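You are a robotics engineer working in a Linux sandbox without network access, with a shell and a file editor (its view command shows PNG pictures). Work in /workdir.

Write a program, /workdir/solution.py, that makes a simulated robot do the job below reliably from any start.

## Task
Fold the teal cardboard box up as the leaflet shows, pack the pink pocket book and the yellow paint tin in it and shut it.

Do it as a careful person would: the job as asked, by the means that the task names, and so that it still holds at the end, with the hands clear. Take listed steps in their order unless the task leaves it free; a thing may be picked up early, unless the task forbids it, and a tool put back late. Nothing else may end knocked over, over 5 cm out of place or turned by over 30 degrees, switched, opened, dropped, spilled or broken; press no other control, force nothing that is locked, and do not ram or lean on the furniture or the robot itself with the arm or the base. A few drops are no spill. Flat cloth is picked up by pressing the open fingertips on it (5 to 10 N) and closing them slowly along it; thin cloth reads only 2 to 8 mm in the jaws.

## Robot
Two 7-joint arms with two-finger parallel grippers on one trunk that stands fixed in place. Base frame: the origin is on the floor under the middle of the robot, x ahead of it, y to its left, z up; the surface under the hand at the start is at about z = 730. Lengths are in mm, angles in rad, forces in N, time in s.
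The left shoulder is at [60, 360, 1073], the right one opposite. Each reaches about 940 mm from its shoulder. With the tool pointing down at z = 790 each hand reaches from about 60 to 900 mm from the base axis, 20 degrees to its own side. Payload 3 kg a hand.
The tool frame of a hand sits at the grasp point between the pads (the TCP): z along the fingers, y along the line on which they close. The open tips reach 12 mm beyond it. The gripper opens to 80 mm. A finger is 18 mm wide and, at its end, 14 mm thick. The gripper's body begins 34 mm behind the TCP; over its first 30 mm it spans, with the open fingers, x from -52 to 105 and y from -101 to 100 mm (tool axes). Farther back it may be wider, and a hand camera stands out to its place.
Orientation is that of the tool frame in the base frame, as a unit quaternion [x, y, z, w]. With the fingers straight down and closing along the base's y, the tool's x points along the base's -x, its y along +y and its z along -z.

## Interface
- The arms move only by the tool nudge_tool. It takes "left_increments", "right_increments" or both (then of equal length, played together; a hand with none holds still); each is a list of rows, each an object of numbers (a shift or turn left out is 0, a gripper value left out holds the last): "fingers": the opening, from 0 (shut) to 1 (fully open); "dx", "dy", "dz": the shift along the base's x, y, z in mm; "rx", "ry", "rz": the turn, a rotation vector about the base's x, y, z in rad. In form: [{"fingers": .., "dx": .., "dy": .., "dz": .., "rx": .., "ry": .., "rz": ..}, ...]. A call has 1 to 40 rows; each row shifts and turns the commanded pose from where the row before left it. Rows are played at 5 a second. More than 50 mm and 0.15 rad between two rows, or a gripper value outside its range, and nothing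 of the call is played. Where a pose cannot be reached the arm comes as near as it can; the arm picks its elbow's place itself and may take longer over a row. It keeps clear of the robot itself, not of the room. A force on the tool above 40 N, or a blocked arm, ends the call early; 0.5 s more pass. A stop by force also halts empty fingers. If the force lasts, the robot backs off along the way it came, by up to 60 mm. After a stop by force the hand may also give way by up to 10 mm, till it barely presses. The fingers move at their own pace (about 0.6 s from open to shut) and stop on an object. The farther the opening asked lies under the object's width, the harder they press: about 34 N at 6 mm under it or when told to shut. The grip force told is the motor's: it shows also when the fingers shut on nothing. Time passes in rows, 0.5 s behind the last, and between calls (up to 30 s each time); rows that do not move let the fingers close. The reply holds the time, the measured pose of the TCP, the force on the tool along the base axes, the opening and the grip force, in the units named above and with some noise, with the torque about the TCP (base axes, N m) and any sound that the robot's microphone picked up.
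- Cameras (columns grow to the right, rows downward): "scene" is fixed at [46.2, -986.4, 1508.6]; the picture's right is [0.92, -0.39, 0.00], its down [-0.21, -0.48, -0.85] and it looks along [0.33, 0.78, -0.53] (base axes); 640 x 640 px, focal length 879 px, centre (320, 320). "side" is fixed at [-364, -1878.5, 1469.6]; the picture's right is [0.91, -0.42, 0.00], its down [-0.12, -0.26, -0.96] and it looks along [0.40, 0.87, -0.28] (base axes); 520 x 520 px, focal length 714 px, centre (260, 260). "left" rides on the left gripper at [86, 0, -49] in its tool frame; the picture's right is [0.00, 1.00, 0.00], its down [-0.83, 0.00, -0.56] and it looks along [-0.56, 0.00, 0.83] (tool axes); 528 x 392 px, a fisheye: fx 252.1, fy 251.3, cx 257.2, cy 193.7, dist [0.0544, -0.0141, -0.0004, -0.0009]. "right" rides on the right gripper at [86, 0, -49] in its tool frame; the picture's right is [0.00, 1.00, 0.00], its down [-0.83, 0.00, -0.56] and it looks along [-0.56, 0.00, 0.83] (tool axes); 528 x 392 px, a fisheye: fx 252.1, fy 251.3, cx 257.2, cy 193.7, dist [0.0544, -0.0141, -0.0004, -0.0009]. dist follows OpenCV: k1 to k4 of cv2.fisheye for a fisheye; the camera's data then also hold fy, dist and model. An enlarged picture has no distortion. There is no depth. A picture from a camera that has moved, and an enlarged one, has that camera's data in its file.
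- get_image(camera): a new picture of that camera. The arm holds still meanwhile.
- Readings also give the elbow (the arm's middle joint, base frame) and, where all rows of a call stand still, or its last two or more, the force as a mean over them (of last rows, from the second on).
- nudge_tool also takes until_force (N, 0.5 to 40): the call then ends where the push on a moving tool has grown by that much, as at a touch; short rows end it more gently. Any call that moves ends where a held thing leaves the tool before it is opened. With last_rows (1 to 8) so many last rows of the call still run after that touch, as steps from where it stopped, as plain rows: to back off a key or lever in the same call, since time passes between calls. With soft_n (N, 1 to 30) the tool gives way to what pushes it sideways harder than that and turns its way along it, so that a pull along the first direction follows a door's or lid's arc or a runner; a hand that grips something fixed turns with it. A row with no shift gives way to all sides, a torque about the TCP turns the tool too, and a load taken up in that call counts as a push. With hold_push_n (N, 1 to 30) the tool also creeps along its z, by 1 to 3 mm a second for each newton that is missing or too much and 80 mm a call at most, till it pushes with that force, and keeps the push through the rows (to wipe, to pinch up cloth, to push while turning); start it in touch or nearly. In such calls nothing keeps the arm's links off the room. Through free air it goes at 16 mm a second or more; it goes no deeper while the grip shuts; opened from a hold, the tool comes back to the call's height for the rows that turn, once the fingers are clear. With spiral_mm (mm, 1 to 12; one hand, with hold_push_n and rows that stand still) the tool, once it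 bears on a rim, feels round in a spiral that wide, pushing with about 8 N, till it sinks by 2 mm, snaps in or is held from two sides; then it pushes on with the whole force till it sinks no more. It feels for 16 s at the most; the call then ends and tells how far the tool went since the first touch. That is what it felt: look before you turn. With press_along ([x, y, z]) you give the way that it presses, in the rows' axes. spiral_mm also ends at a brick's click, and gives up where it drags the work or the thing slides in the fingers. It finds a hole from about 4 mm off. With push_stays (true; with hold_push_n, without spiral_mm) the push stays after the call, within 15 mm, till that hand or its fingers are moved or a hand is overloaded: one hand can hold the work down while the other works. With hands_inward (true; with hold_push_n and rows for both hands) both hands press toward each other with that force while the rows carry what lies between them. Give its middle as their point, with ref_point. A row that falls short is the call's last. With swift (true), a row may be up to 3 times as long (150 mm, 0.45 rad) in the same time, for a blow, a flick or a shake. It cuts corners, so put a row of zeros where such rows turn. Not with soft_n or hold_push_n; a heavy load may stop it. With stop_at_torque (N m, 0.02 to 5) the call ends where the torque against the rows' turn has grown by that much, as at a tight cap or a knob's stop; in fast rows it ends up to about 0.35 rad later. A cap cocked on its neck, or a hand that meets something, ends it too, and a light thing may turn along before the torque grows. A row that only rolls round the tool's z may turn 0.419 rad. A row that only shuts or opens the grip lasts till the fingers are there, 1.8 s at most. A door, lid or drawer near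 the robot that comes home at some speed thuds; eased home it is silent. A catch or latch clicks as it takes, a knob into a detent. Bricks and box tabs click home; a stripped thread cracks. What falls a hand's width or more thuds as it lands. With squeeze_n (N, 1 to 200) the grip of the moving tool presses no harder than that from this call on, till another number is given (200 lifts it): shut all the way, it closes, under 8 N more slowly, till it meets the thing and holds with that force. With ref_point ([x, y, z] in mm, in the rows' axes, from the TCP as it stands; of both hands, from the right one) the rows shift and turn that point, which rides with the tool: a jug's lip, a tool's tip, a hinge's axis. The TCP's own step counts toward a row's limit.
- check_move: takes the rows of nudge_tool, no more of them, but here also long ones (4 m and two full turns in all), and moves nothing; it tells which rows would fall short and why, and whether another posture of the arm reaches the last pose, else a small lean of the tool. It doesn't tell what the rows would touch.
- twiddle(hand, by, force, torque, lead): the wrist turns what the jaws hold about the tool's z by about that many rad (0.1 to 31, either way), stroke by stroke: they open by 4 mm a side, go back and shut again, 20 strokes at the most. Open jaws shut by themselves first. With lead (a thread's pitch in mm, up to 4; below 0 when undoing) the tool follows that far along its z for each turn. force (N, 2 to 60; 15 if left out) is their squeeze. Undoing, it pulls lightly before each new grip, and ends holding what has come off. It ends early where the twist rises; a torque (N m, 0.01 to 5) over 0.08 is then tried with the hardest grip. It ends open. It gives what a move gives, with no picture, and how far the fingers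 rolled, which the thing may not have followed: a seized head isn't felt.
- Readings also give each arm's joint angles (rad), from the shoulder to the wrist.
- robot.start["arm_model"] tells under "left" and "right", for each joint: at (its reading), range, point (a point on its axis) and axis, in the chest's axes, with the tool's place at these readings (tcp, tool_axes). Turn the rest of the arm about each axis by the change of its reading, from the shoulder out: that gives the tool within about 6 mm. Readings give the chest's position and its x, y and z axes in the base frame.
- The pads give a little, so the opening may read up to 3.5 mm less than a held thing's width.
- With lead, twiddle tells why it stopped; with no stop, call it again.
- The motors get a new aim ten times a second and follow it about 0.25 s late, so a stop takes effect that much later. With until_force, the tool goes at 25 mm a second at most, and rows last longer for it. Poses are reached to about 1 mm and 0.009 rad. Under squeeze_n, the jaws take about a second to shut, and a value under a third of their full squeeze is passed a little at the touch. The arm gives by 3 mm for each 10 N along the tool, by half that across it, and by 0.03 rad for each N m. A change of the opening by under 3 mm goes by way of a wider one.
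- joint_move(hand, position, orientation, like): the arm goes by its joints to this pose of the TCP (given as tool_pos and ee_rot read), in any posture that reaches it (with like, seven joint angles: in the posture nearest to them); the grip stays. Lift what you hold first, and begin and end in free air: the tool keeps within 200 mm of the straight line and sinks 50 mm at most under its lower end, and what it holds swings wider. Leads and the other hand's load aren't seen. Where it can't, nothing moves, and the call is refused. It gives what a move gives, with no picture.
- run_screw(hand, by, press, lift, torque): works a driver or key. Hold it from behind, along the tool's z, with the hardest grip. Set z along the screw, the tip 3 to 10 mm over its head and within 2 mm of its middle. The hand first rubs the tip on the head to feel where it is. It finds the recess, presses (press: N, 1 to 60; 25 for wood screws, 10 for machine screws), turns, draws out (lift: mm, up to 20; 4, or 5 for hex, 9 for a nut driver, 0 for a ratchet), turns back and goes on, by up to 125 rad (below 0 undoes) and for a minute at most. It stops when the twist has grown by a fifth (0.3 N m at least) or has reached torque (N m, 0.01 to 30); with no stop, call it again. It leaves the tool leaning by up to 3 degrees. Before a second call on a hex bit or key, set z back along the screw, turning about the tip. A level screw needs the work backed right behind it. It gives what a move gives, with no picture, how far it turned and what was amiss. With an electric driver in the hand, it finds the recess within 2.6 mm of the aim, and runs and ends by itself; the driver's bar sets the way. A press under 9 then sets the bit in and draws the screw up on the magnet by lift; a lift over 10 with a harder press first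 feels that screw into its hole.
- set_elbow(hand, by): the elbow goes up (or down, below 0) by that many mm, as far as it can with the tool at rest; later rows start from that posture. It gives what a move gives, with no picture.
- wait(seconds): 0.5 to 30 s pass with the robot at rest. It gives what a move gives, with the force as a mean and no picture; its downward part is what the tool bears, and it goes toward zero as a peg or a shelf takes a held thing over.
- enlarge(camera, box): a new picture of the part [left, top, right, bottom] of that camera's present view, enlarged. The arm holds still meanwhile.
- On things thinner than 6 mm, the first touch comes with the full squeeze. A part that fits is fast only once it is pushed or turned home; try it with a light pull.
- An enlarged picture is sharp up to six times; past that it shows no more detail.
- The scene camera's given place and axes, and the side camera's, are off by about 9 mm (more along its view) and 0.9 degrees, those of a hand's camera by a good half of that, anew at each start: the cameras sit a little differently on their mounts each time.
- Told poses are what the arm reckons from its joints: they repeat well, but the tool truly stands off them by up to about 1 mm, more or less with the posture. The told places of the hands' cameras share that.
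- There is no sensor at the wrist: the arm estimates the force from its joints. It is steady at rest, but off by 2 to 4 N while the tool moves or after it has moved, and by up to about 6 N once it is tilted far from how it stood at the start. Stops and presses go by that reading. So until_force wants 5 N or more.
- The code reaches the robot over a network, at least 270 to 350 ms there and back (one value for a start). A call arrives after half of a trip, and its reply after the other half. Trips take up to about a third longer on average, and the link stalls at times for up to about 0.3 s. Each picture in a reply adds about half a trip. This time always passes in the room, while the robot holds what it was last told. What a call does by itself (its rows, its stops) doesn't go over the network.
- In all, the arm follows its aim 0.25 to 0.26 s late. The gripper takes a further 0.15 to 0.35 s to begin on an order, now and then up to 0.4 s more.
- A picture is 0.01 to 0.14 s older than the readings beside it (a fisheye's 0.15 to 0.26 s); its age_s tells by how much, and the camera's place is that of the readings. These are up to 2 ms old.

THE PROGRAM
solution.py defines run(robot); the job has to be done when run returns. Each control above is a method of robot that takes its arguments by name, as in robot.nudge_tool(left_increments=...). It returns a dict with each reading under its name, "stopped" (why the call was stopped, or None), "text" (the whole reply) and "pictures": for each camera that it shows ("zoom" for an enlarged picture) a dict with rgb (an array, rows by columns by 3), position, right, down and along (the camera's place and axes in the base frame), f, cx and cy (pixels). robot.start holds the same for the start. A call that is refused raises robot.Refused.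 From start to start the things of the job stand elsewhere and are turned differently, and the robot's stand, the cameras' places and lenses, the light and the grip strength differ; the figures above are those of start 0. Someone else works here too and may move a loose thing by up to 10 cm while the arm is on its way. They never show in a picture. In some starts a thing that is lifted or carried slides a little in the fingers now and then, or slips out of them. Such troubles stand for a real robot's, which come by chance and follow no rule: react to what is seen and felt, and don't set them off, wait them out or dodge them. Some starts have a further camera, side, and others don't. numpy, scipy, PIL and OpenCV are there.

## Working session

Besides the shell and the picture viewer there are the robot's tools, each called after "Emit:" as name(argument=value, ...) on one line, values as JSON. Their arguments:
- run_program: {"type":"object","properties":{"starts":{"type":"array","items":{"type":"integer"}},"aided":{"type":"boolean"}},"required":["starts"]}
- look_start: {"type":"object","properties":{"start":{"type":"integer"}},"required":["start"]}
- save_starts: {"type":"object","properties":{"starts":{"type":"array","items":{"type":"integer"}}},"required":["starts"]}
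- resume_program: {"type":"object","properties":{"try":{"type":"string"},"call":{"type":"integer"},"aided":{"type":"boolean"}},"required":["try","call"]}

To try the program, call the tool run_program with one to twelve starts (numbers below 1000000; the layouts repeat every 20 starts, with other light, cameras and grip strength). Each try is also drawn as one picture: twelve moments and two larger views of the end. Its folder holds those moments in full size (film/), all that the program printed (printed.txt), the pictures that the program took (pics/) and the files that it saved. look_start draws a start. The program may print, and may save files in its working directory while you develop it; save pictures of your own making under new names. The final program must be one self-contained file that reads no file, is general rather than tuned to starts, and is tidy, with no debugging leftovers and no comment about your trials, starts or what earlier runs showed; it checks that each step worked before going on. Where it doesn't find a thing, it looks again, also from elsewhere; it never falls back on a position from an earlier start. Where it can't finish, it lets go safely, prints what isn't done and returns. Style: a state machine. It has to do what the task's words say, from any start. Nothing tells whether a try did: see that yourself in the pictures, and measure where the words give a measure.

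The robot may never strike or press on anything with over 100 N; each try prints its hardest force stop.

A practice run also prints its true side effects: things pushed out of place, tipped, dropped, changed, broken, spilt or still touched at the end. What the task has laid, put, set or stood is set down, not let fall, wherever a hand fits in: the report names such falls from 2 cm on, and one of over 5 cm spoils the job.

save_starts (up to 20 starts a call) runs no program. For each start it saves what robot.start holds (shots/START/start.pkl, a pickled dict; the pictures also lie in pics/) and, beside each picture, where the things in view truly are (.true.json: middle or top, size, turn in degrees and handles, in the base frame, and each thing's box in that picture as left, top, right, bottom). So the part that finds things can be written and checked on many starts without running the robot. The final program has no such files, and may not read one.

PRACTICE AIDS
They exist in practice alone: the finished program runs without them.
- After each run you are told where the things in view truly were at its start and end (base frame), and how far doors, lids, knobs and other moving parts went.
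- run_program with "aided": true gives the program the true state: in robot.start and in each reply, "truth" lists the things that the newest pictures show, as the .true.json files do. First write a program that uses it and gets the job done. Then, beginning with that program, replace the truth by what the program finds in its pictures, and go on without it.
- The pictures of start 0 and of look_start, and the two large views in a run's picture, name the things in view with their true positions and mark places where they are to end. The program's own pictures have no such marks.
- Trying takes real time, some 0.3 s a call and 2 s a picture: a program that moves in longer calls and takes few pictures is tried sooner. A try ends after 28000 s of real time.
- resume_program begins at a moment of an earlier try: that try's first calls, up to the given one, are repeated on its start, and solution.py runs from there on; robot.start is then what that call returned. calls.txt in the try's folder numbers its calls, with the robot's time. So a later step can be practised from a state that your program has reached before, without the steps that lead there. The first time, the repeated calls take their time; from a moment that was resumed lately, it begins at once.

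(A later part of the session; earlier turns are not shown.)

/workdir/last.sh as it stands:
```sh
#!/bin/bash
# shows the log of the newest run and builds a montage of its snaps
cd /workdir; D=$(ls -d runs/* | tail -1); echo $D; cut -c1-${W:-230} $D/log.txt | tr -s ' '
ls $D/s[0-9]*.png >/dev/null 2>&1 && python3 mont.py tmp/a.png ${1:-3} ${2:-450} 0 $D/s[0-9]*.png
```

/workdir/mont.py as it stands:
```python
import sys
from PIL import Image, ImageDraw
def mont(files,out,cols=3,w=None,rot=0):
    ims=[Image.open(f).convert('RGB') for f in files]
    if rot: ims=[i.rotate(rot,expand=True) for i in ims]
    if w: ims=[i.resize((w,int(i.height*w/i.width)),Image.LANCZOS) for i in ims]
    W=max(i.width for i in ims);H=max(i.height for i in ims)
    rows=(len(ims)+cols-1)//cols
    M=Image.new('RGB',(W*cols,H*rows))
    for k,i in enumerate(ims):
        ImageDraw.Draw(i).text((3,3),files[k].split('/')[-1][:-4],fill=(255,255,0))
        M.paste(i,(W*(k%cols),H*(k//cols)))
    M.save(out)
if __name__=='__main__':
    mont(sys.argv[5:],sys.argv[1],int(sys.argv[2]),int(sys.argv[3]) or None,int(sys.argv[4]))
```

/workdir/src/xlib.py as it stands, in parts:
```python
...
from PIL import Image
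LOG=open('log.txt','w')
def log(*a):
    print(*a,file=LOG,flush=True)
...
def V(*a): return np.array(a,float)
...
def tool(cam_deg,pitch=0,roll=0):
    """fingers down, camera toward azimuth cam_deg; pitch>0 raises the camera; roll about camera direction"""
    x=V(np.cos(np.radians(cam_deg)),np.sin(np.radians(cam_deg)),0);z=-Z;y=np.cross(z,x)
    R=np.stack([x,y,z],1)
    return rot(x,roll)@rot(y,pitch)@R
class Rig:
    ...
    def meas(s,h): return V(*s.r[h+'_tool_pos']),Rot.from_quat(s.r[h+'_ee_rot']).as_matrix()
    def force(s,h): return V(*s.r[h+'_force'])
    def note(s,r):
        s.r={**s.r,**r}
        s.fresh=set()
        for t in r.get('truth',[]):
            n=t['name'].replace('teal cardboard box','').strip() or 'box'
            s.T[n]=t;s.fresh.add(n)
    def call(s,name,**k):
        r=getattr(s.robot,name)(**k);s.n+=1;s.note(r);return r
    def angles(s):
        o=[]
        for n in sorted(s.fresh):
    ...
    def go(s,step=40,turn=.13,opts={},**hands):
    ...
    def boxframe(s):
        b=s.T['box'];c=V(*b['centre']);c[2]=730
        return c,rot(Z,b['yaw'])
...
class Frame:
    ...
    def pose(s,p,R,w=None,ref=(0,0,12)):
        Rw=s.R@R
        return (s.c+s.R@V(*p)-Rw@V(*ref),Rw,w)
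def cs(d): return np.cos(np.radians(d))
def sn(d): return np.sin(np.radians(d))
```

```bash
W=200 /workdir/last.sh 4 350 | sed 's/\.0,/,/g'
```

```text
runs/013_start16
1 r over pad [-138.1 -55.7 30.1] ls 5.1 F [0.2 0.9 0.2] 453.0 
2 over pad [-138. -56. 1.1] ls 5.1 F [-0.2 0.3 0.3] 453.0 
3 hold pad [-138.2 -55.8 1.2] ls 5.1 F [ 0.8 -1.3 0.6] 453.0 
4 x pad [-130.6 -55.5 0.3] ls 5.1 F [0.4 0.8 0.2] 453.0 
5 x pad [-128.6 -55.4 0.6] ls 5.1 F [-1.6 0.9 0. ] 454.0 
6 x pad [-128.3 -55.7 0.7] ls 5.1 F [-4.6 -1.1 0. ] 454.0 
7 x pad [-127.3 -56.2 0.5] ls 5.1 F [-4.5 -0.3 0.5] 454.0 
8 a8 pad [-126.9 -56.5 2.7] ls 7.6 F [-3.3 -0.7 0.2] 455.0 
9 a11 pad [-126.1 -56.7 5.2] ls 10.5 F [-2.8 0.3 -0.2] 455.0 
10 a14 pad [-126. -56.3 7.7] ls 10.7 F [-3.8 -2.4 -1. ] 455.0 
11 a17 pad [-124.9 -56.7 10.1] ls 12.5 F [-3.9 -0.8 -1.8] 456.0 
12 a20 pad [-124.8 -56.3 12.6] ls 12.5 F [-3.3 -0.7 -0.9] 456.0 
13 a24 pad [-123.5 -56.7 15.1] ls 14.0 F [-4.2 0.1 -0.3] 457.0 
14 a28 pad [-122.8 -56.5 18.5] ls 16.2 F [-5.4 -2.1 -1.5] 457.0 
15 a32 pad [-121.2 -56.9 20.9] ls 18.2 F [-5.2 -2.2 -0.9] 458.0 
16 a38 pad [-119.1 -57.4 24.6] ls 20.2 F [-7.3 -1.9 -1. ] 459.0 
17 a44 pad [-116.6 -57.7 28.9] ls 23.0 F [-9.2 -3.4 0.4] 460.0 
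18 a50 pad [-114. -57.9 31.8] ls 26.9 F [-9. -4.8 0.1] 461.0 
19 a60 pad [-105.7 -57.5 37.5] ls 44.5 F [-5.5 -4. 1.8] 461.0 
20 p pad [-139. -55.7 38.8] ls 18.4 F [0.9 0.4 0. ] 461.0 
21 p pad [-139.3 -56.4 3. ] ls 18.4 F [0.5 0.3 1. ] 461.0 
22 p pad [-119.2 -55.3 8.4] ls 18.4 F [-0.7 1.4 1. ] 461.0 
23 p pad [-104.1 -57.9 25.1] ls 39.4 F [-9.8 -3.5 4.1] 464.0 
24 p pad [-87.2 -57.1 38.2] ls 64.1 F [-6.1 -2. 4.1] 465.0 
25 p pad [-83.7 -56.7 39.8] ls 68.7 F [-4.3 -3.5 1.3] 465.0 
26 p pad [-124.1 -55.5 40.7] ls 32.6 F [1.3 0.6 0.5] 465.0 
27 p pad [-124.4 -56.3 20. ] ls 32.6 F [-0.8 0.2 0.7] 465.0 
28 p pad [-82.3 -55.5 39.9] ls 32.6 F [ 0. 1.3 -0.1] 464.0 
29 p pad [-69.5 -55.7 40.2] ls 32.6 F [ 0.1 -0.8 1.3] 464.0 
30 p pad [-59.5 -55.5 37.9] ls 32.6 F [-1.7 1. 0.9] 464.0 
31 p pad [-113.6 -55.7 40.7] ls 32.6 F [ 1.5 -0.2 0.9] 464.0 
32 p pad [-59.6 -55.8 38. ] ls 32.6 F [-0.3 -0.4 -0.3] 464.0 
33 p pad [-49.4 -55.9 28. ] ls 32.6 F [ 0. -0.3 1. ] 464.0 
34 p pad [-109.5 -55.5 40.3] ls 32.6 F [2.4 0.1 1.4] 464.0 
35 p pad [-48.8 -55.6 27.7] ls 32.6 F [-1. -0.7 1.1] 464.0 
36 p pad [-41.4 -56. 14. ] ls 32.6 F [-1.9 -0.4 0.7] 464.0 
37 p pad [-59.2 -56. 40.1] ls 32.6 F [ 1.1 -0.2 -0.1] 464.0 
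38 p pad [-109.1 -56. 39.8] ls 32.6 F [0.8 0.7 0.4] 464.0 
39 wait pad [-109.3 -55.8 39.9] ls 32.6 F [0.6 0.1 1. ] 464.0 
40 wait pad [-109.3 -55.8 39.9] ls 32.6 F [-0.9 -0.2 0.4] 463.0 
```

```bash
cd /workdir && cat > src/e2.py <<'E'
def run(robot):
    g=Rig(robot)
    B=Frame(*g.boxframe())
    RL=tool(90,-22);RR=tool(-90,-22);ref=(0,-13.2,11.3)
    def rep(t):
        p,R=g.meas('right')
        log(g.n,t,'%s ls %.1f'%(B.R.T@(p+R@V(*ref)-B.c),g.T['left side']['now']),'F',g.force('right'),g.T['box']['centre'][0],g.T['box']['tilt'],g.r['stopped'] or '','short' in g.r['text'] or '')
        if g.r['stopped']: raise SystemExit
    y=-18
    g.go(left=(g.cmd['left'][0]+Z*30,),right=B.pose((-130,-55,60),RR,0,ref))
    g.go(left=B.pose((70,18,30),RL,0),right=B.pose((-130,y,60),RR,0,ref))
    g.go(left=[B.pose((70,18,10),RL,0),B.pose((70,18,5),RL,0),B.pose((70,18,1),RL,0)],right=B.pose((-130,y,12),RR,0,ref));rep('hold')
    log(g.r['left_joint angles'],g.r['right_joint angles'])
    def at(a,r=33):
        # finger corner on the outer face
        if a<107: return B.pose((-81.5-48*cs(a)-1.5-3.5,y,max(5,48*sn(a)-12)),RR,0,ref)
        return B.pose((-81.5-36*cs(a)-1.5*sn(a),y,1.5+36*sn(a)-1.5*cs(a)+3),RR,0,ref)
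    for top,hold in((90,0),(90,0),(90,20),(120,0),(150,0),(175,0),(175,10)):
        a0=g.T['left side']['now']-10
        g.go(right=[at(a) for a in np.linspace(a0,top,12)]);rep('top')
        if hold: g.call('wait',seconds=hold);rep('held')
        g.go(right=[at(a) for a in np.linspace(top,top*.4-5,12)]);rep('back')
    for k in(3,30,30):
        g.call('wait',seconds=k);rep('wait')
E
cat src/xlib.py src/e2.py > solution.py
```

```text
(no output)
```

Emit:
resume_program(try="013_start16", call=87, aided=true)

```text
start 16: the program ran to its end; ended at 174 s after 3 calls; force stops 1, the hardest at 40 N; side effects: none; picture: runs/014_start16/film.png
truly, at the start (base frame, mm): teal cardboard box middle [464.0, -48.0, 731.0], turned 3.0 degrees; pink pocket book middle [451.0, 388.0, 740.0], turned 88.0 degrees; teal cardboard box inside top [464.0, -47.0, 733.0], turned 3.0 degrees; yellow paint tin middle [569.0, 335.0, 739.0], turned -33.0 degrees; teal cardboard box right front ear middle [574.0, -145.0, 731.0], turned to -0.0 degrees (shut 90.0, open 0.0); teal cardboard box front wall middle [469.0, -149.0, 731.0], turned to -0.0 degrees (shut 90.0, open 0.0); teal cardboard box wall top middle [470.0, -176.0, 731.0], turned to -0.0 degrees (shut 90.0, open 0.0); teal cardboard box inner wall middle [472.0, -203.0, 731.0], turned to 0.0 degrees (shut 90.0, open 0.0); teal cardboard box right side middle [569.0, -43.0, 731.0], turned to -0.0 degrees (shut 90.0, open 0.0); teal cardboard box left front ear middle [364.0, -156.0, 731.0], turned to -0.0 degrees (shut 90.0, open 0.0); teal cardboard box left side middle [358.0, -54.0, 731.0], turned to -0.0 degrees (shut 90.0, open 0.0); teal cardboard box right back ear middle [564.0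, 57.0, 731.0], turned to 0.0 degrees (shut 90.0, open 0.0); teal cardboard box back wall middle [459.0, 52.0, 731.0], turned to -0.0 degrees (shut 90.0, open 0.0); teal cardboard box lid flap middle [449.0, 239.0, 731.0], turned to 0.0 degrees (shut 90.0, open 0.0); box leaflet middle [810.0, -33.0, 863.0], turned -80.0 degrees; teal cardboard box lid middle [454.0, 148.0, 731.0], turned to 0.0 degrees (shut 90.0, open 0.0)
truly, at the end (base frame, mm): teal cardboard box middle [465.0, -49.0, 731.0], turned 7.0 degrees; pink pocket book middle [451.0, 388.0, 740.0], turned 88.0 degrees; teal cardboard box inside top [465.0, -47.0, 733.0], turned 7.0 degrees; yellow paint tin middle [569.0, 335.0, 739.0], turned -33.0 degrees; teal cardboard box right side middle [570.0, -36.0, 732.0], turned to 0.4 degrees (shut 90.0, open 0.0); teal cardboard box left side middle [363.0, -63.0, 743.0], turned to 27.4 degrees (shut 90.0, open 0.0); teal cardboard box right back ear middle [557.0, 64.0, 732.0], turned to 1.4 degrees (shut 90.0, open 0.0); teal cardboard box left front ear middle [376.0, -164.0, 742.0], turned to -0.2 degrees (shut 90.0, open 0.0); teal cardboard box back wall middle [452.0, 51.0, 732.0], turned to 0.1 degrees (shut 90.0, open 0.0); teal cardboard box right front ear middle [583.0, -137.0, 732.0], turned to 0.1 degrees (shut 90.0, open 0.0); teal cardboard box left back ear middle [350.0, 37.0, 743.0], turned to 1.0 degrees (shut 90.0, open 0.0); teal cardboard box front wall middle [478.0, -149.0, 732.0], turned to 0.5 degrees (shut 90.0, open 0.0); teal cardboard box wall top middle [482.0, -176.0, 732.0], turned to 0.1 degrees (shut 90.0, open 0.0); teal cardboard box right lid wing middle [534.0, 161.0, 732.0], turned to 0.0 degrees (shut 90.0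, open 0.0); teal cardboard box lid middle [440.0, 145.0, 732.0], turned to -0.1 degrees (shut 90.0, open 0.0); teal cardboard box inner wall middle [485.0, -203.0, 732.0], turned to 0.1 degrees (shut 90.0, open 0.0)
truly, parts that move: teal cardboard box right front ear turns from 90 (shut) to 0 (open) degrees: -0 at the start, -0 to 0.1 on the way, 0.1 at the end; teal cardboard box front wall turns from 90 (shut) to 0 (open) degrees: -0 at the start, -0 to 0.5 on the way, 0.5 at the end; teal cardboard box wall top turns from 90 (shut) to 0 (open) degrees: -0 at the start, -0.1 to 0.1 on the way, 0.1 at the end; teal cardboard box inner wall turns from 90 (shut) to 0 (open) degrees: 0 at the start, -0.1 to 0.1 on the way, 0.1 at the end; teal cardboard box right side turns from 90 (shut) to 0 (open) degrees: -0 at the start, -0 to 0.4 on the way, 0.4 at the end; teal cardboard box left front ear turns from 90 (shut) to 0 (open) degrees: -0 at the start, -0.2 to -0 on the way, -0.2 at the end; teal cardboard box left side turns from 90 (shut) to 0 (open) degrees: -0 at the start, -0 to 68.7 on the way, 27.4 at the end; teal cardboard box right back ear turns from 90 (shut) to 0 (open) degrees: 0 at the start, 0 to 5.9 on the way, 1.4 at the end
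```

```bash
W=200 /workdir/last.sh 4 350 | sed 's/\.0,/,/g'; tail -2 /workdir/runs/013_start16/calls.txt
```

```text
runs/014_start16
3 hold [-128.3 -17.9 40.8] ls 27.4 F [ 1.5 -0.7 -0.4] 465.0 0 stopped in row 3 (left hand): the force on the tool passed its limit at 40 N (the readings are from after the stop); the commanded pose
86 139.0 s wait
87 169.9 s wait
```

```bash
cd /workdir && python3 - <<'E'
s=open('src/e2.py').read()
s=s.replace("""g.go(left=[B.pose((70,18,10),RL,0),B.pose((70,18,5),RL,0),B.pose((70,18,1),RL,0)],right=B.pose((-130,y,12),RR,0,ref));rep('hold')""",
"""g.go(left=B.pose((70,18,10),RL,0),right=B.pose((-134,y,12),RR,0,ref),step=15);rep('near')
    g.go(left=B.pose((70,18,1),RL,0),step=1.5);rep('hold');log(g.force('left'))""")
open('src/e2.py','w').write(s)
s=open('src/xlib.py').read()
s=s.replace("""r=getattr(s.robot,name)(**k);s.n+=1;s.note(r);return r""","""r=getattr(s.robot,name)(**k);s.n+=1;s.note(r)
        pickle.dump((name,k,{a:b for a,b in r.items() if a!='pictures'}),TRACE);TRACE.flush()
        return r""").replace("LOG=open('log.txt','w')","LOG=open('log.txt','w');TRACE=open('trace.pkl','wb')")
open('src/xlib.py','w').write(s)
E
cat src/xlib.py src/e2.py > solution.py
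```

```text
(no output)
```

Emit:
resume_program(try="013_start16", call=87, aided=true)

```text
start 16: the program ran to its end; ended at 175 s after 3 calls; force stops 1, the hardest at 40 N; side effects: bx is still touched; picture: runs/015_start16/film.png
truly, at the start (base frame, mm): teal cardboard box middle [464.0, -48.0, 731.0], turned 3.0 degrees; pink pocket book middle [451.0, 388.0, 740.0], turned 88.0 degrees; teal cardboard box inside top [464.0, -47.0, 733.0], turned 3.0 degrees; yellow paint tin middle [569.0, 335.0, 739.0], turned -33.0 degrees; teal cardboard box right front ear middle [574.0, -145.0, 731.0], turned to -0.0 degrees (shut 90.0, open 0.0); teal cardboard box front wall middle [469.0, -149.0, 731.0], turned to -0.0 degrees (shut 90.0, open 0.0); teal cardboard box wall top middle [470.0, -176.0, 731.0], turned to -0.0 degrees (shut 90.0, open 0.0); teal cardboard box inner wall middle [472.0, -203.0, 731.0], turned to 0.0 degrees (shut 90.0, open 0.0); teal cardboard box right side middle [569.0, -43.0, 731.0], turned to -0.0 degrees (shut 90.0, open 0.0); teal cardboard box left front ear middle [364.0, -156.0, 731.0], turned to -0.0 degrees (shut 90.0, open 0.0); teal cardboard box left side middle [358.0, -54.0, 731.0], turned to -0.0 degrees (shut 90.0, open 0.0); teal cardboard box right back ear middle [564.0, 57.0, 731.0], turned to 0.0 degrees (shut 90.0, open 0.0); teal cardboard box back wall middle [459.0, 52.0, 731.0], turned to -0.0 degrees (shut 90.0, open 0.0); teal cardboard box lid flap middle [449.0, 239.0, 731.0], turned to 0.0 degrees (shut 90.0, open 0.0); box leaflet middle [810.0, -33.0, 863.0], turned -80.0 degrees; teal cardboard box lid middle [454.0, 148.0, 731.0], turned to 0.0 degrees (shut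 90.0, open 0.0)
truly, at the end (base frame, mm): teal cardboard box middle [463.0, -50.0, 732.0], turned 7.0 degrees; pink pocket book middle [451.0, 388.0, 740.0], turned 88.0 degrees; teal cardboard box inside top [463.0, -48.0, 733.0], turned 7.0 degrees; yellow paint tin middle [569.0, 335.0, 739.0], turned -33.0 degrees; teal cardboard box right side middle [568.0, -37.0, 732.0], turned to 0.2 degrees (shut 90.0, open 0.0); teal cardboard box left side middle [362.0, -63.0, 745.0], turned to 32.5 degrees (shut 90.0, open 0.0); teal cardboard box right back ear middle [555.0, 62.0, 732.0], turned to 1.3 degrees (shut 90.0, open 0.0); teal cardboard box left front ear middle [374.0, -164.0, 744.0], turned to -0.1 degrees (shut 90.0, open 0.0); teal cardboard box back wall middle [450.0, 50.0, 732.0], turned to 0.0 degrees (shut 90.0, open 0.0); teal cardboard box right front ear middle [580.0, -139.0, 732.0], turned to -0.0 degrees (shut 90.0, open 0.0); teal cardboard box left back ear middle [350.0, 37.0, 745.0], turned to 1.0 degrees (shut 90.0, open 0.0); teal cardboard box front wall middle [475.0, -150.0, 732.0], turned to 0.1 degrees (shut 90.0, open 0.0); teal cardboard box wall top middle [479.0, -177.0, 732.0], turned to -0.1 degrees (shut 90.0, open 0.0); teal cardboard box right lid wing middle [532.0, 159.0, 731.0], turned to 0.0 degrees (shut 90.0, open 0.0); teal cardboard box lid middle [438.0, 145.0, 732.0], turned to -0.0 degrees (shut 90.0, open 0.0); teal cardboard box inner wall middle [482.0, -204.0, 732.0], turned to -0.1 degrees (shut 90.0, open 0.0)
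truly, parts that move: teal cardboard box right front ear turns from 90 (shut) to 0 (open) degrees: -0 at the start, -0 to -0 on the way, -0 at the end; teal cardboard box front wall turns from 90 (shut) to 0 (open) degrees: -0 at the start, -0 to 0.1 on the way, 0.1 at the end; teal cardboard box wall top turns from 90 (shut) to 0 (open) degrees: -0 at the start, -0.1 to -0 on the way, -0.1 at the end; teal cardboard box inner wall turns from 90 (shut) to 0 (open) degrees: 0 at the start, -0.1 to 0 on the way, -0.1 at the end; teal cardboard box right side turns from 90 (shut) to 0 (open) degrees: -0 at the start, -0 to 0.2 on the way, 0.2 at the end; teal cardboard box left front ear turns from 90 (shut) to 0 (open) degrees: -0 at the start, -0.1 to -0 on the way, -0.1 at the end; teal cardboard box left side turns from 90 (shut) to 0 (open) degrees: -0 at the start, -0 to 32.6 on the way, 32.5 at the end; teal cardboard box right back ear turns from 90 (shut) to 0 (open) degrees: 0 at the start, 0 to 1.4 on the way, 1.3 at the end
```

```bash
W=200 /workdir/last.sh 4 350 | sed 's/\.0,/,/g'
```

```text
runs/015_start16
3 near [-131.7 -17.6 40.6] ls 32.5 F [0.6 0.3 0.4] 463.0 0 stopped in row 3 (left hand): the force on the tool passed its limit at 40 N (the readings are from after the stop); the commanded pose is
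```

```bash
cd /workdir && cat > kin.py <<'E'
import numpy as np,pickle
from scipy.spatial.transform import Rotation as Rot
np.set_printoptions(precision=2,suppress=True,linewidth=200)
A=[0,0,0,82.5,-82.5,0,88];D=[333,0,316,0,384,0,0];AL=np.array([0,-1,1,1,-1,1,1])*np.pi/2
LO=np.array([-2.862,-1.728,-2.862,.105,-2.862,-.576,-3.648]);HI=np.array([2.862,1.728,2.862,3.037,2.862,3.124,2.077])
def std(h,q):
    s=1 if h=='right' else -1
    return np.array([s*q[0],q[1],s*q[2],-q[3],s*q[4],np.pi-q[5],s*q[6]])
def frames(h,q):
    T=np.eye(4);T[:3,3]=(60,-360 if h=='right' else 360,740);out=[]
    for a,d,al,t in zip(A,D,AL,std(h,q)):
        ca,sa,c,s=np.cos(al),np.sin(al),np.cos(t),np.sin(t)
        T=T@np.array([[c,-s,0,a],[s*ca,c*ca,-sa,-d*sa],[s*sa,c*sa,ca,d*ca],[0,0,0,1]]);out.append(T)
    out.append(T@np.array([[-1,0,0,0],[0,-1,0,0],[0,0,1,207],[0,0,0,1.]]))
    return out
def ik(h,q,p,R,it=30,W=np.ones(7)):
    q=np.array(q,float);s=1 if h=='right' else -1;sg=np.array([s,1,s,-1,s,-1,s])
    for _ in range(it):
        F=frames(h,q);T=F[-1]
        e=np.r_[(p-T[:3,3])/1000,Rot.from_matrix(R@T[:3,:3].T).as_rotvec()]
        if np.abs(e).max()<1e-4:break
        J=np.array([np.r_[np.cross(f[:3,2],T[:3,3]-f[:3,3])/1000,f[:3,2]] for f in F[:7]]).T*sg*W
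        q=np.clip(q+W*(J.T@np.linalg.solve(J@J.T+1e-5*np.eye(6),e)),LO,HI)
    return q,np.abs(e).max()
def load(d):
    out=[];f=open(d+'/trace.pkl','rb')
    while True:
        try: out.append(pickle.load(f))
        except EOFError: return out
E
python3 - <<'E'
from kin import *
for n,k,r in load('runs/015_start16'):
    for h in('left','right'):
        q=r[h+'_joint angles'];F=frames(h,q)
        print(h,q,r[h+'_tool_pos'],F[-1][:3,3],Rot.from_matrix(F[-1][:3,:3]@Rot.from_quat(r[h+'_ee_rot']).as_matrix().T).magnitude().round(3),'wrist',F[4][:3,3],'elbow',F[3][:3,3],r[h+'_force'])
print(r['text'][-300:])
E
ls runs/015_start16/film | tail -1; python3 -c "
from PIL import Image
Image.open('/workdir/runs/015_start16/film.png').crop((0,600,1280,1000)).save('/workdir/tmp/a.png')"
```

```text
11_175s.pngTraceback (most recent call last):
  File "<stdin>", line 5, in <module>
AttributeError: 'float' object has no attribute 'round'
```

View /workdir/tmp/a.png

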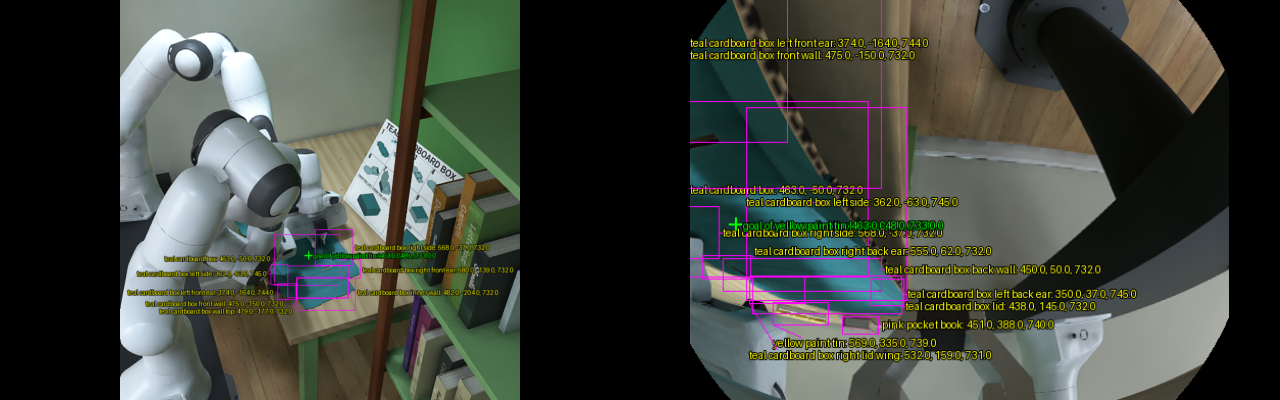

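```bash
cd /workdir && python3 - <<'E'
from kin import *
for n,k,r in load('runs/015_start16'):
    for h in('left','right'):
        q=r[h+'_joint angles'];F=frames(h,q)
        print(h,q,r[h+'_tool_pos'],F[-1][:3,3],round(Rot.from_matrix(F[-1][:3,:3]@Rot.from_quat(r[h+'_ee_rot']).as_matrix().T).magnitude(),3),'wrist',F[4][:3,3].round(),r[h+'_force'],r[h+'_torque'])
print(r['text'][-300:]);print(Rot.from_quat(r['left_ee_rot']).as_matrix())
E
```

```text
left [0.384, 0.545, 0.302, 2.327, 0.4, 0.138, -1.297] [471.2, 20.4, 769.0] [470.97  20.67 768.27] 0.003 wrist [384.  95. 962.] [0.3, 1.2, -0.2] [-0.02, 0.05, 0.02]
right [-0.55, 0.422, 0.892, 2.906, -0.464, -0.117, -0.942] [328.3, -126.9, 800.7] [ 328.2  -127.08  800.55] 0.002 wrist [ 273. -260.  973.] [0.9, 0.4, 0.9] [-0.02, -0.16, 0.2]
left [0.326, 0.686, 0.36, 2.115, 0.49, 0.147, -1.344] [527.2, -18.9, 763.5] [527.34 -19.22 763.52] 0.002 wrist [433.  65. 949.] [1.0, 3.3, 0.4] [-0.27, -0.11, -0.17]
right [-0.37, 0.428, 0.845, 2.862, -0.396, -0.136, -0.887] [323.3, -90.8, 800.6] [323.03 -90.79 800.4 ] 0.001 wrist [ 271. -227.  972.] [0.1, 0.6, 1.1] [-0.2, -0.18, 0.09]
left [0.323, 0.726, 0.365, 2.101, 0.485, 0.119, -1.353] [526.9, -19.0, 748.1] [526.88 -19.6  749.09] 0.003 wrist [432.  64. 935.] [1.6, 1.4, -0.3] [-0.14, -0.16, -0.12]
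right [-0.22, 0.476, 0.702, 2.843, -0.368, -0.199, -0.922] [321.9, -90.4, 781.1] [321.64 -90.04 781.45] 0.003 wrist [ 268. -225.  953.] [0.6, 0.3, 0.4] [0.1, -0.16, 0.13]
[0.8, 0.2, 1073.1]
chest axes: [[1.0, 0.0001, -0.0007], [-0.0001, 1.0, -0.0002], [0.0007, 0.0002, 1.0]]
stops so far: 1, the hardest at 40 N
stopped in row 3 (left hand): the force on the tool passed its limit at 40 N (the readings are from after the stop); the commanded pose is now the measured one
[[-0.11  0.99  0.03]
 [ 0.92  0.12 -0.37]
 [-0.37 -0.01 -0.93]]
```

```bash
cd /workdir && python3 - <<'E'
s=open('src/e2.py').read()
s=s.replace("""    g.go(left=B.pose((70,18,30)""","""    g.sync()
    g.go(left=B.pose((70,18,30)""")
open('src/e2.py','w').write(s)
s=open('src/xlib.py').read()
s=s.replace("""    def force(s,h)""","""    def sync(s,*hs):
        for h in hs or('left','right'): s.cmd[h]=s.meas(h)
    def force(s,h)""")
open('src/xlib.py','w').write(s)
E
cat src/xlib.py src/e2.py > solution.py
```

```text
(no output)
```

Emit:
resume_program(try="013_start16", call=87, aided=true)

```text
start 16: the program ran to its end; ended at 320 s after 23 calls; force stops 0; side effects: bx is still touched; bx right side is still touched; picture: runs/016_start16/film.png
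truly, at the start (base frame, mm): teal cardboard box middle [464.0, -48.0, 731.0], turned 3.0 degrees; pink pocket book middle [451.0, 388.0, 740.0], turned 88.0 degrees; teal cardboard box inside top [464.0, -47.0, 733.0], turned 3.0 degrees; yellow paint tin middle [569.0, 335.0, 739.0], turned -33.0 degrees; teal cardboard box right front ear middle [574.0, -145.0, 731.0], turned to -0.0 degrees (shut 90.0, open 0.0); teal cardboard box front wall middle [469.0, -149.0, 731.0], turned to -0.0 degrees (shut 90.0, open 0.0); teal cardboard box wall top middle [470.0, -176.0, 731.0], turned to -0.0 degrees (shut 90.0, open 0.0); teal cardboard box inner wall middle [472.0, -203.0, 731.0], turned to 0.0 degrees (shut 90.0, open 0.0); teal cardboard box right side middle [569.0, -43.0, 731.0], turned to -0.0 degrees (shut 90.0, open 0.0); teal cardboard box left front ear middle [364.0, -156.0, 731.0], turned to -0.0 degrees (shut 90.0, open 0.0); teal cardboard box left side middle [358.0, -54.0, 731.0], turned to -0.0 degrees (shut 90.0, open 0.0); teal cardboard box right back ear middle [564.0, 57.0, 731.0], turned to 0.0 degrees (shut 90.0, open 0.0); teal cardboard box back wall middle [459.0, 52.0, 731.0], turned to -0.0 degrees (shut 90.0, open 0.0); teal cardboard box lid flap middle [449.0, 239.0, 731.0], turned to 0.0 degrees (shut 90.0, open 0.0); box leaflet middle [810.0, -33.0, 863.0], turned -80.0 degrees; teal cardboard box lid middle [454.0, 148.0, 731.0], turned to 0.0 degrees (shut 90.0, open 0.0)
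truly, at the end (base frame, mm): teal cardboard box middle [466.0, -52.0, 731.0], turned 8.0 degrees; teal cardboard box inside top [465.0, -50.0, 733.0], turned 8.0 degrees; teal cardboard box right side middle [570.0, -36.0, 732.0], turned to 0.7 degrees (shut 90.0, open 0.0); teal cardboard box left side middle [384.0, -64.0, 756.0], turned to 87.6 degrees (shut 90.0, open 0.0); teal cardboard box right back ear middle [555.0, 63.0, 732.0], turned to 1.2 degrees (shut 90.0, open 0.0); teal cardboard box left front ear middle [394.0, -166.0, 755.0], turned to -9.9 degrees (shut 90.0, open 0.0); teal cardboard box back wall middle [451.0, 48.0, 732.0], turned to 0.1 degrees (shut 90.0, open 0.0); teal cardboard box left back ear middle [363.0, 33.0, 755.0], turned to -13.9 degrees (shut 90.0, open 0.0); teal cardboard box right front ear middle [585.0, -138.0, 732.0], turned to 0.0 degrees (shut 90.0, open 0.0); teal cardboard box front wall middle [480.0, -152.0, 732.0], turned to 0.1 degrees (shut 90.0, open 0.0); teal cardboard box wall top middle [484.0, -179.0, 732.0], turned to -0.1 degrees (shut 90.0, open 0.0); teal cardboard box right lid wing middle [531.0, 159.0, 732.0], turned to 0.0 degrees (shut 90.0, open 0.0); teal cardboard box inner wall middle [488.0, -205.0, 732.0], turned to -0.1 degrees (shut 90.0, open 0.0); teal cardboard box lid middle [437.0, 142.0, 732.0], turned to -0.1 degrees (shut 90.0, open 0.0); teal cardboard box left lid wing middle [342.0, 131.0, 732.0], turned to 0.0 degrees (shut 90.0, open 0.0); teal cardboard box lid flap middle [423.0, 232.0, 732.0], turned to 0.0 degrees (shut 90.0, open 0.0)
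truly, parts that move: teal cardboard box right front ear turns from 90 (shut) to 0 (open) degrees: -0 at the start, -0 to -0 on the way, 0 at the end; teal cardboard box front wall turns from 90 (shut) to 0 (open) degrees: -0 at the start, -0 to 0.1 on the way, 0.1 at the end; teal cardboard box wall top turns from 90 (shut) to 0 (open) degrees: -0 at the start, -0.1 to -0 on the way, -0.1 at the end; teal cardboard box inner wall turns from 90 (shut) to 0 (open) degrees: 0 at the start, -0.1 to 0 on the way, -0.1 at the end; teal cardboard box right side turns from 90 (shut) to 0 (open) degrees: -0 at the start, -0 to 0.8 on the way, 0.7 at the end; teal cardboard box left front ear turns from 90 (shut) to 0 (open) degrees: -0 at the start, -23.2 to -0 on the way, -9.9 at the end; teal cardboard box left side turns from 90 (shut) to 0 (open) degrees: -0 at the start, -0 to 147 on the way, 87.6 at the end; teal cardboard box right back ear turns from 90 (shut) to 0 (open) degrees: 0 at the start, 0 to 1.4 on the way, 1.2 at the end
```

```bash
W=200 /workdir/last.sh 4 350 | sed 's/\.0,/,/g'
```

```text
runs/016_start16
3 near [-133.7 -18.3 11.1] ls 32.6 F [-0.4 -0.7 2.4] 462.0 0 
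4 hold [-134. -18.3 11.3] ls 32.6 F [-1.3 -1. 0.9] 463.0 0 
[-2.7 4. 10.3]
[0.328, 0.735, 0.36, 2.094, 0.463, 0.106, -1.333] [-0.065, 0.567, 0.553, 2.81, -0.319, -0.283, -0.983]
5 top [-88.7 -18.2 36.9] ls 80.5 F [-5. 0.4 4.4] 465.0 0 
6 back [-128.4 -18.1 12.8] ls 39.9 F [0.5 0.7 0.8] 465.0 0 
7 top [-88.9 -18.1 36.9] ls 80.1 F [-3.6 -0.8 3.4] 465.0 0 
8 back [-128.8 -18.3 12.5] ls 41.9 F [0.5 0. 1.3] 465.0 0 
9 top [-88.1 -17.9 36.6] ls 81.2 F [-3.9 -0.2 3.2] 465.0 0 
10 held [-88. -18.3 36.3] ls 81.2 F [-3.1 0.3 2.9] 465.0 0 
11 back [-129.1 -17.6 12.4] ls 46.6 F [0.7 0.6 1.5] 465.0 0 
12 top [-67.4 -18.3 36.4] ls 112.4 F [-5.1 -2.2 1.2] 465.0 1 
13 back [-122. -18. 20.5] ls 57.1 F [-0.3 0. 2.5] 465.0 0 
14 top [-53.8 -18.8 25.7] ls 138.4 F [-8. -2.2 10.6] 466.0 0 
15 back [-115.6 -17.9 27.4] ls 71.9 F [-0.2 -0.5 1.2] 466.0 0 
16 top [-49.3 -18.6 19.5] ls 146.2 F [-15.4 -3.1 33.3] 466.0 0 
17 back [-108.1 -18.4 31.4] ls 79.5 F [-0.1 0.3 1.2] 466.0 0 
18 top [-48.7 -18. 19.5] ls 146.8 F [-13.4 -1.1 33.6] 466.0 0 
19 held [-48.3 -18.1 19.3] ls 147.0 F [-12.6 -1.5 32.8] 467.0 0 
20 back [-107.3 -18.6 31.3] ls 87.7 F [ 0. -0.7 1.9] 467.0 0 
21 wait [-107.3 -18.5 31.4] ls 87.7 F [ 0.4 -0.4 1.6] 466.0 0 
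22 wait [-107.3 -18.5 31.4] ls 87.6 F [ 0.9 -0.5 1.9] 466.0 0 
23 wait [-107.3 -18.5 31.4] ls 87.6 F [0.6 0.9 0.7] 466.0 0 
```

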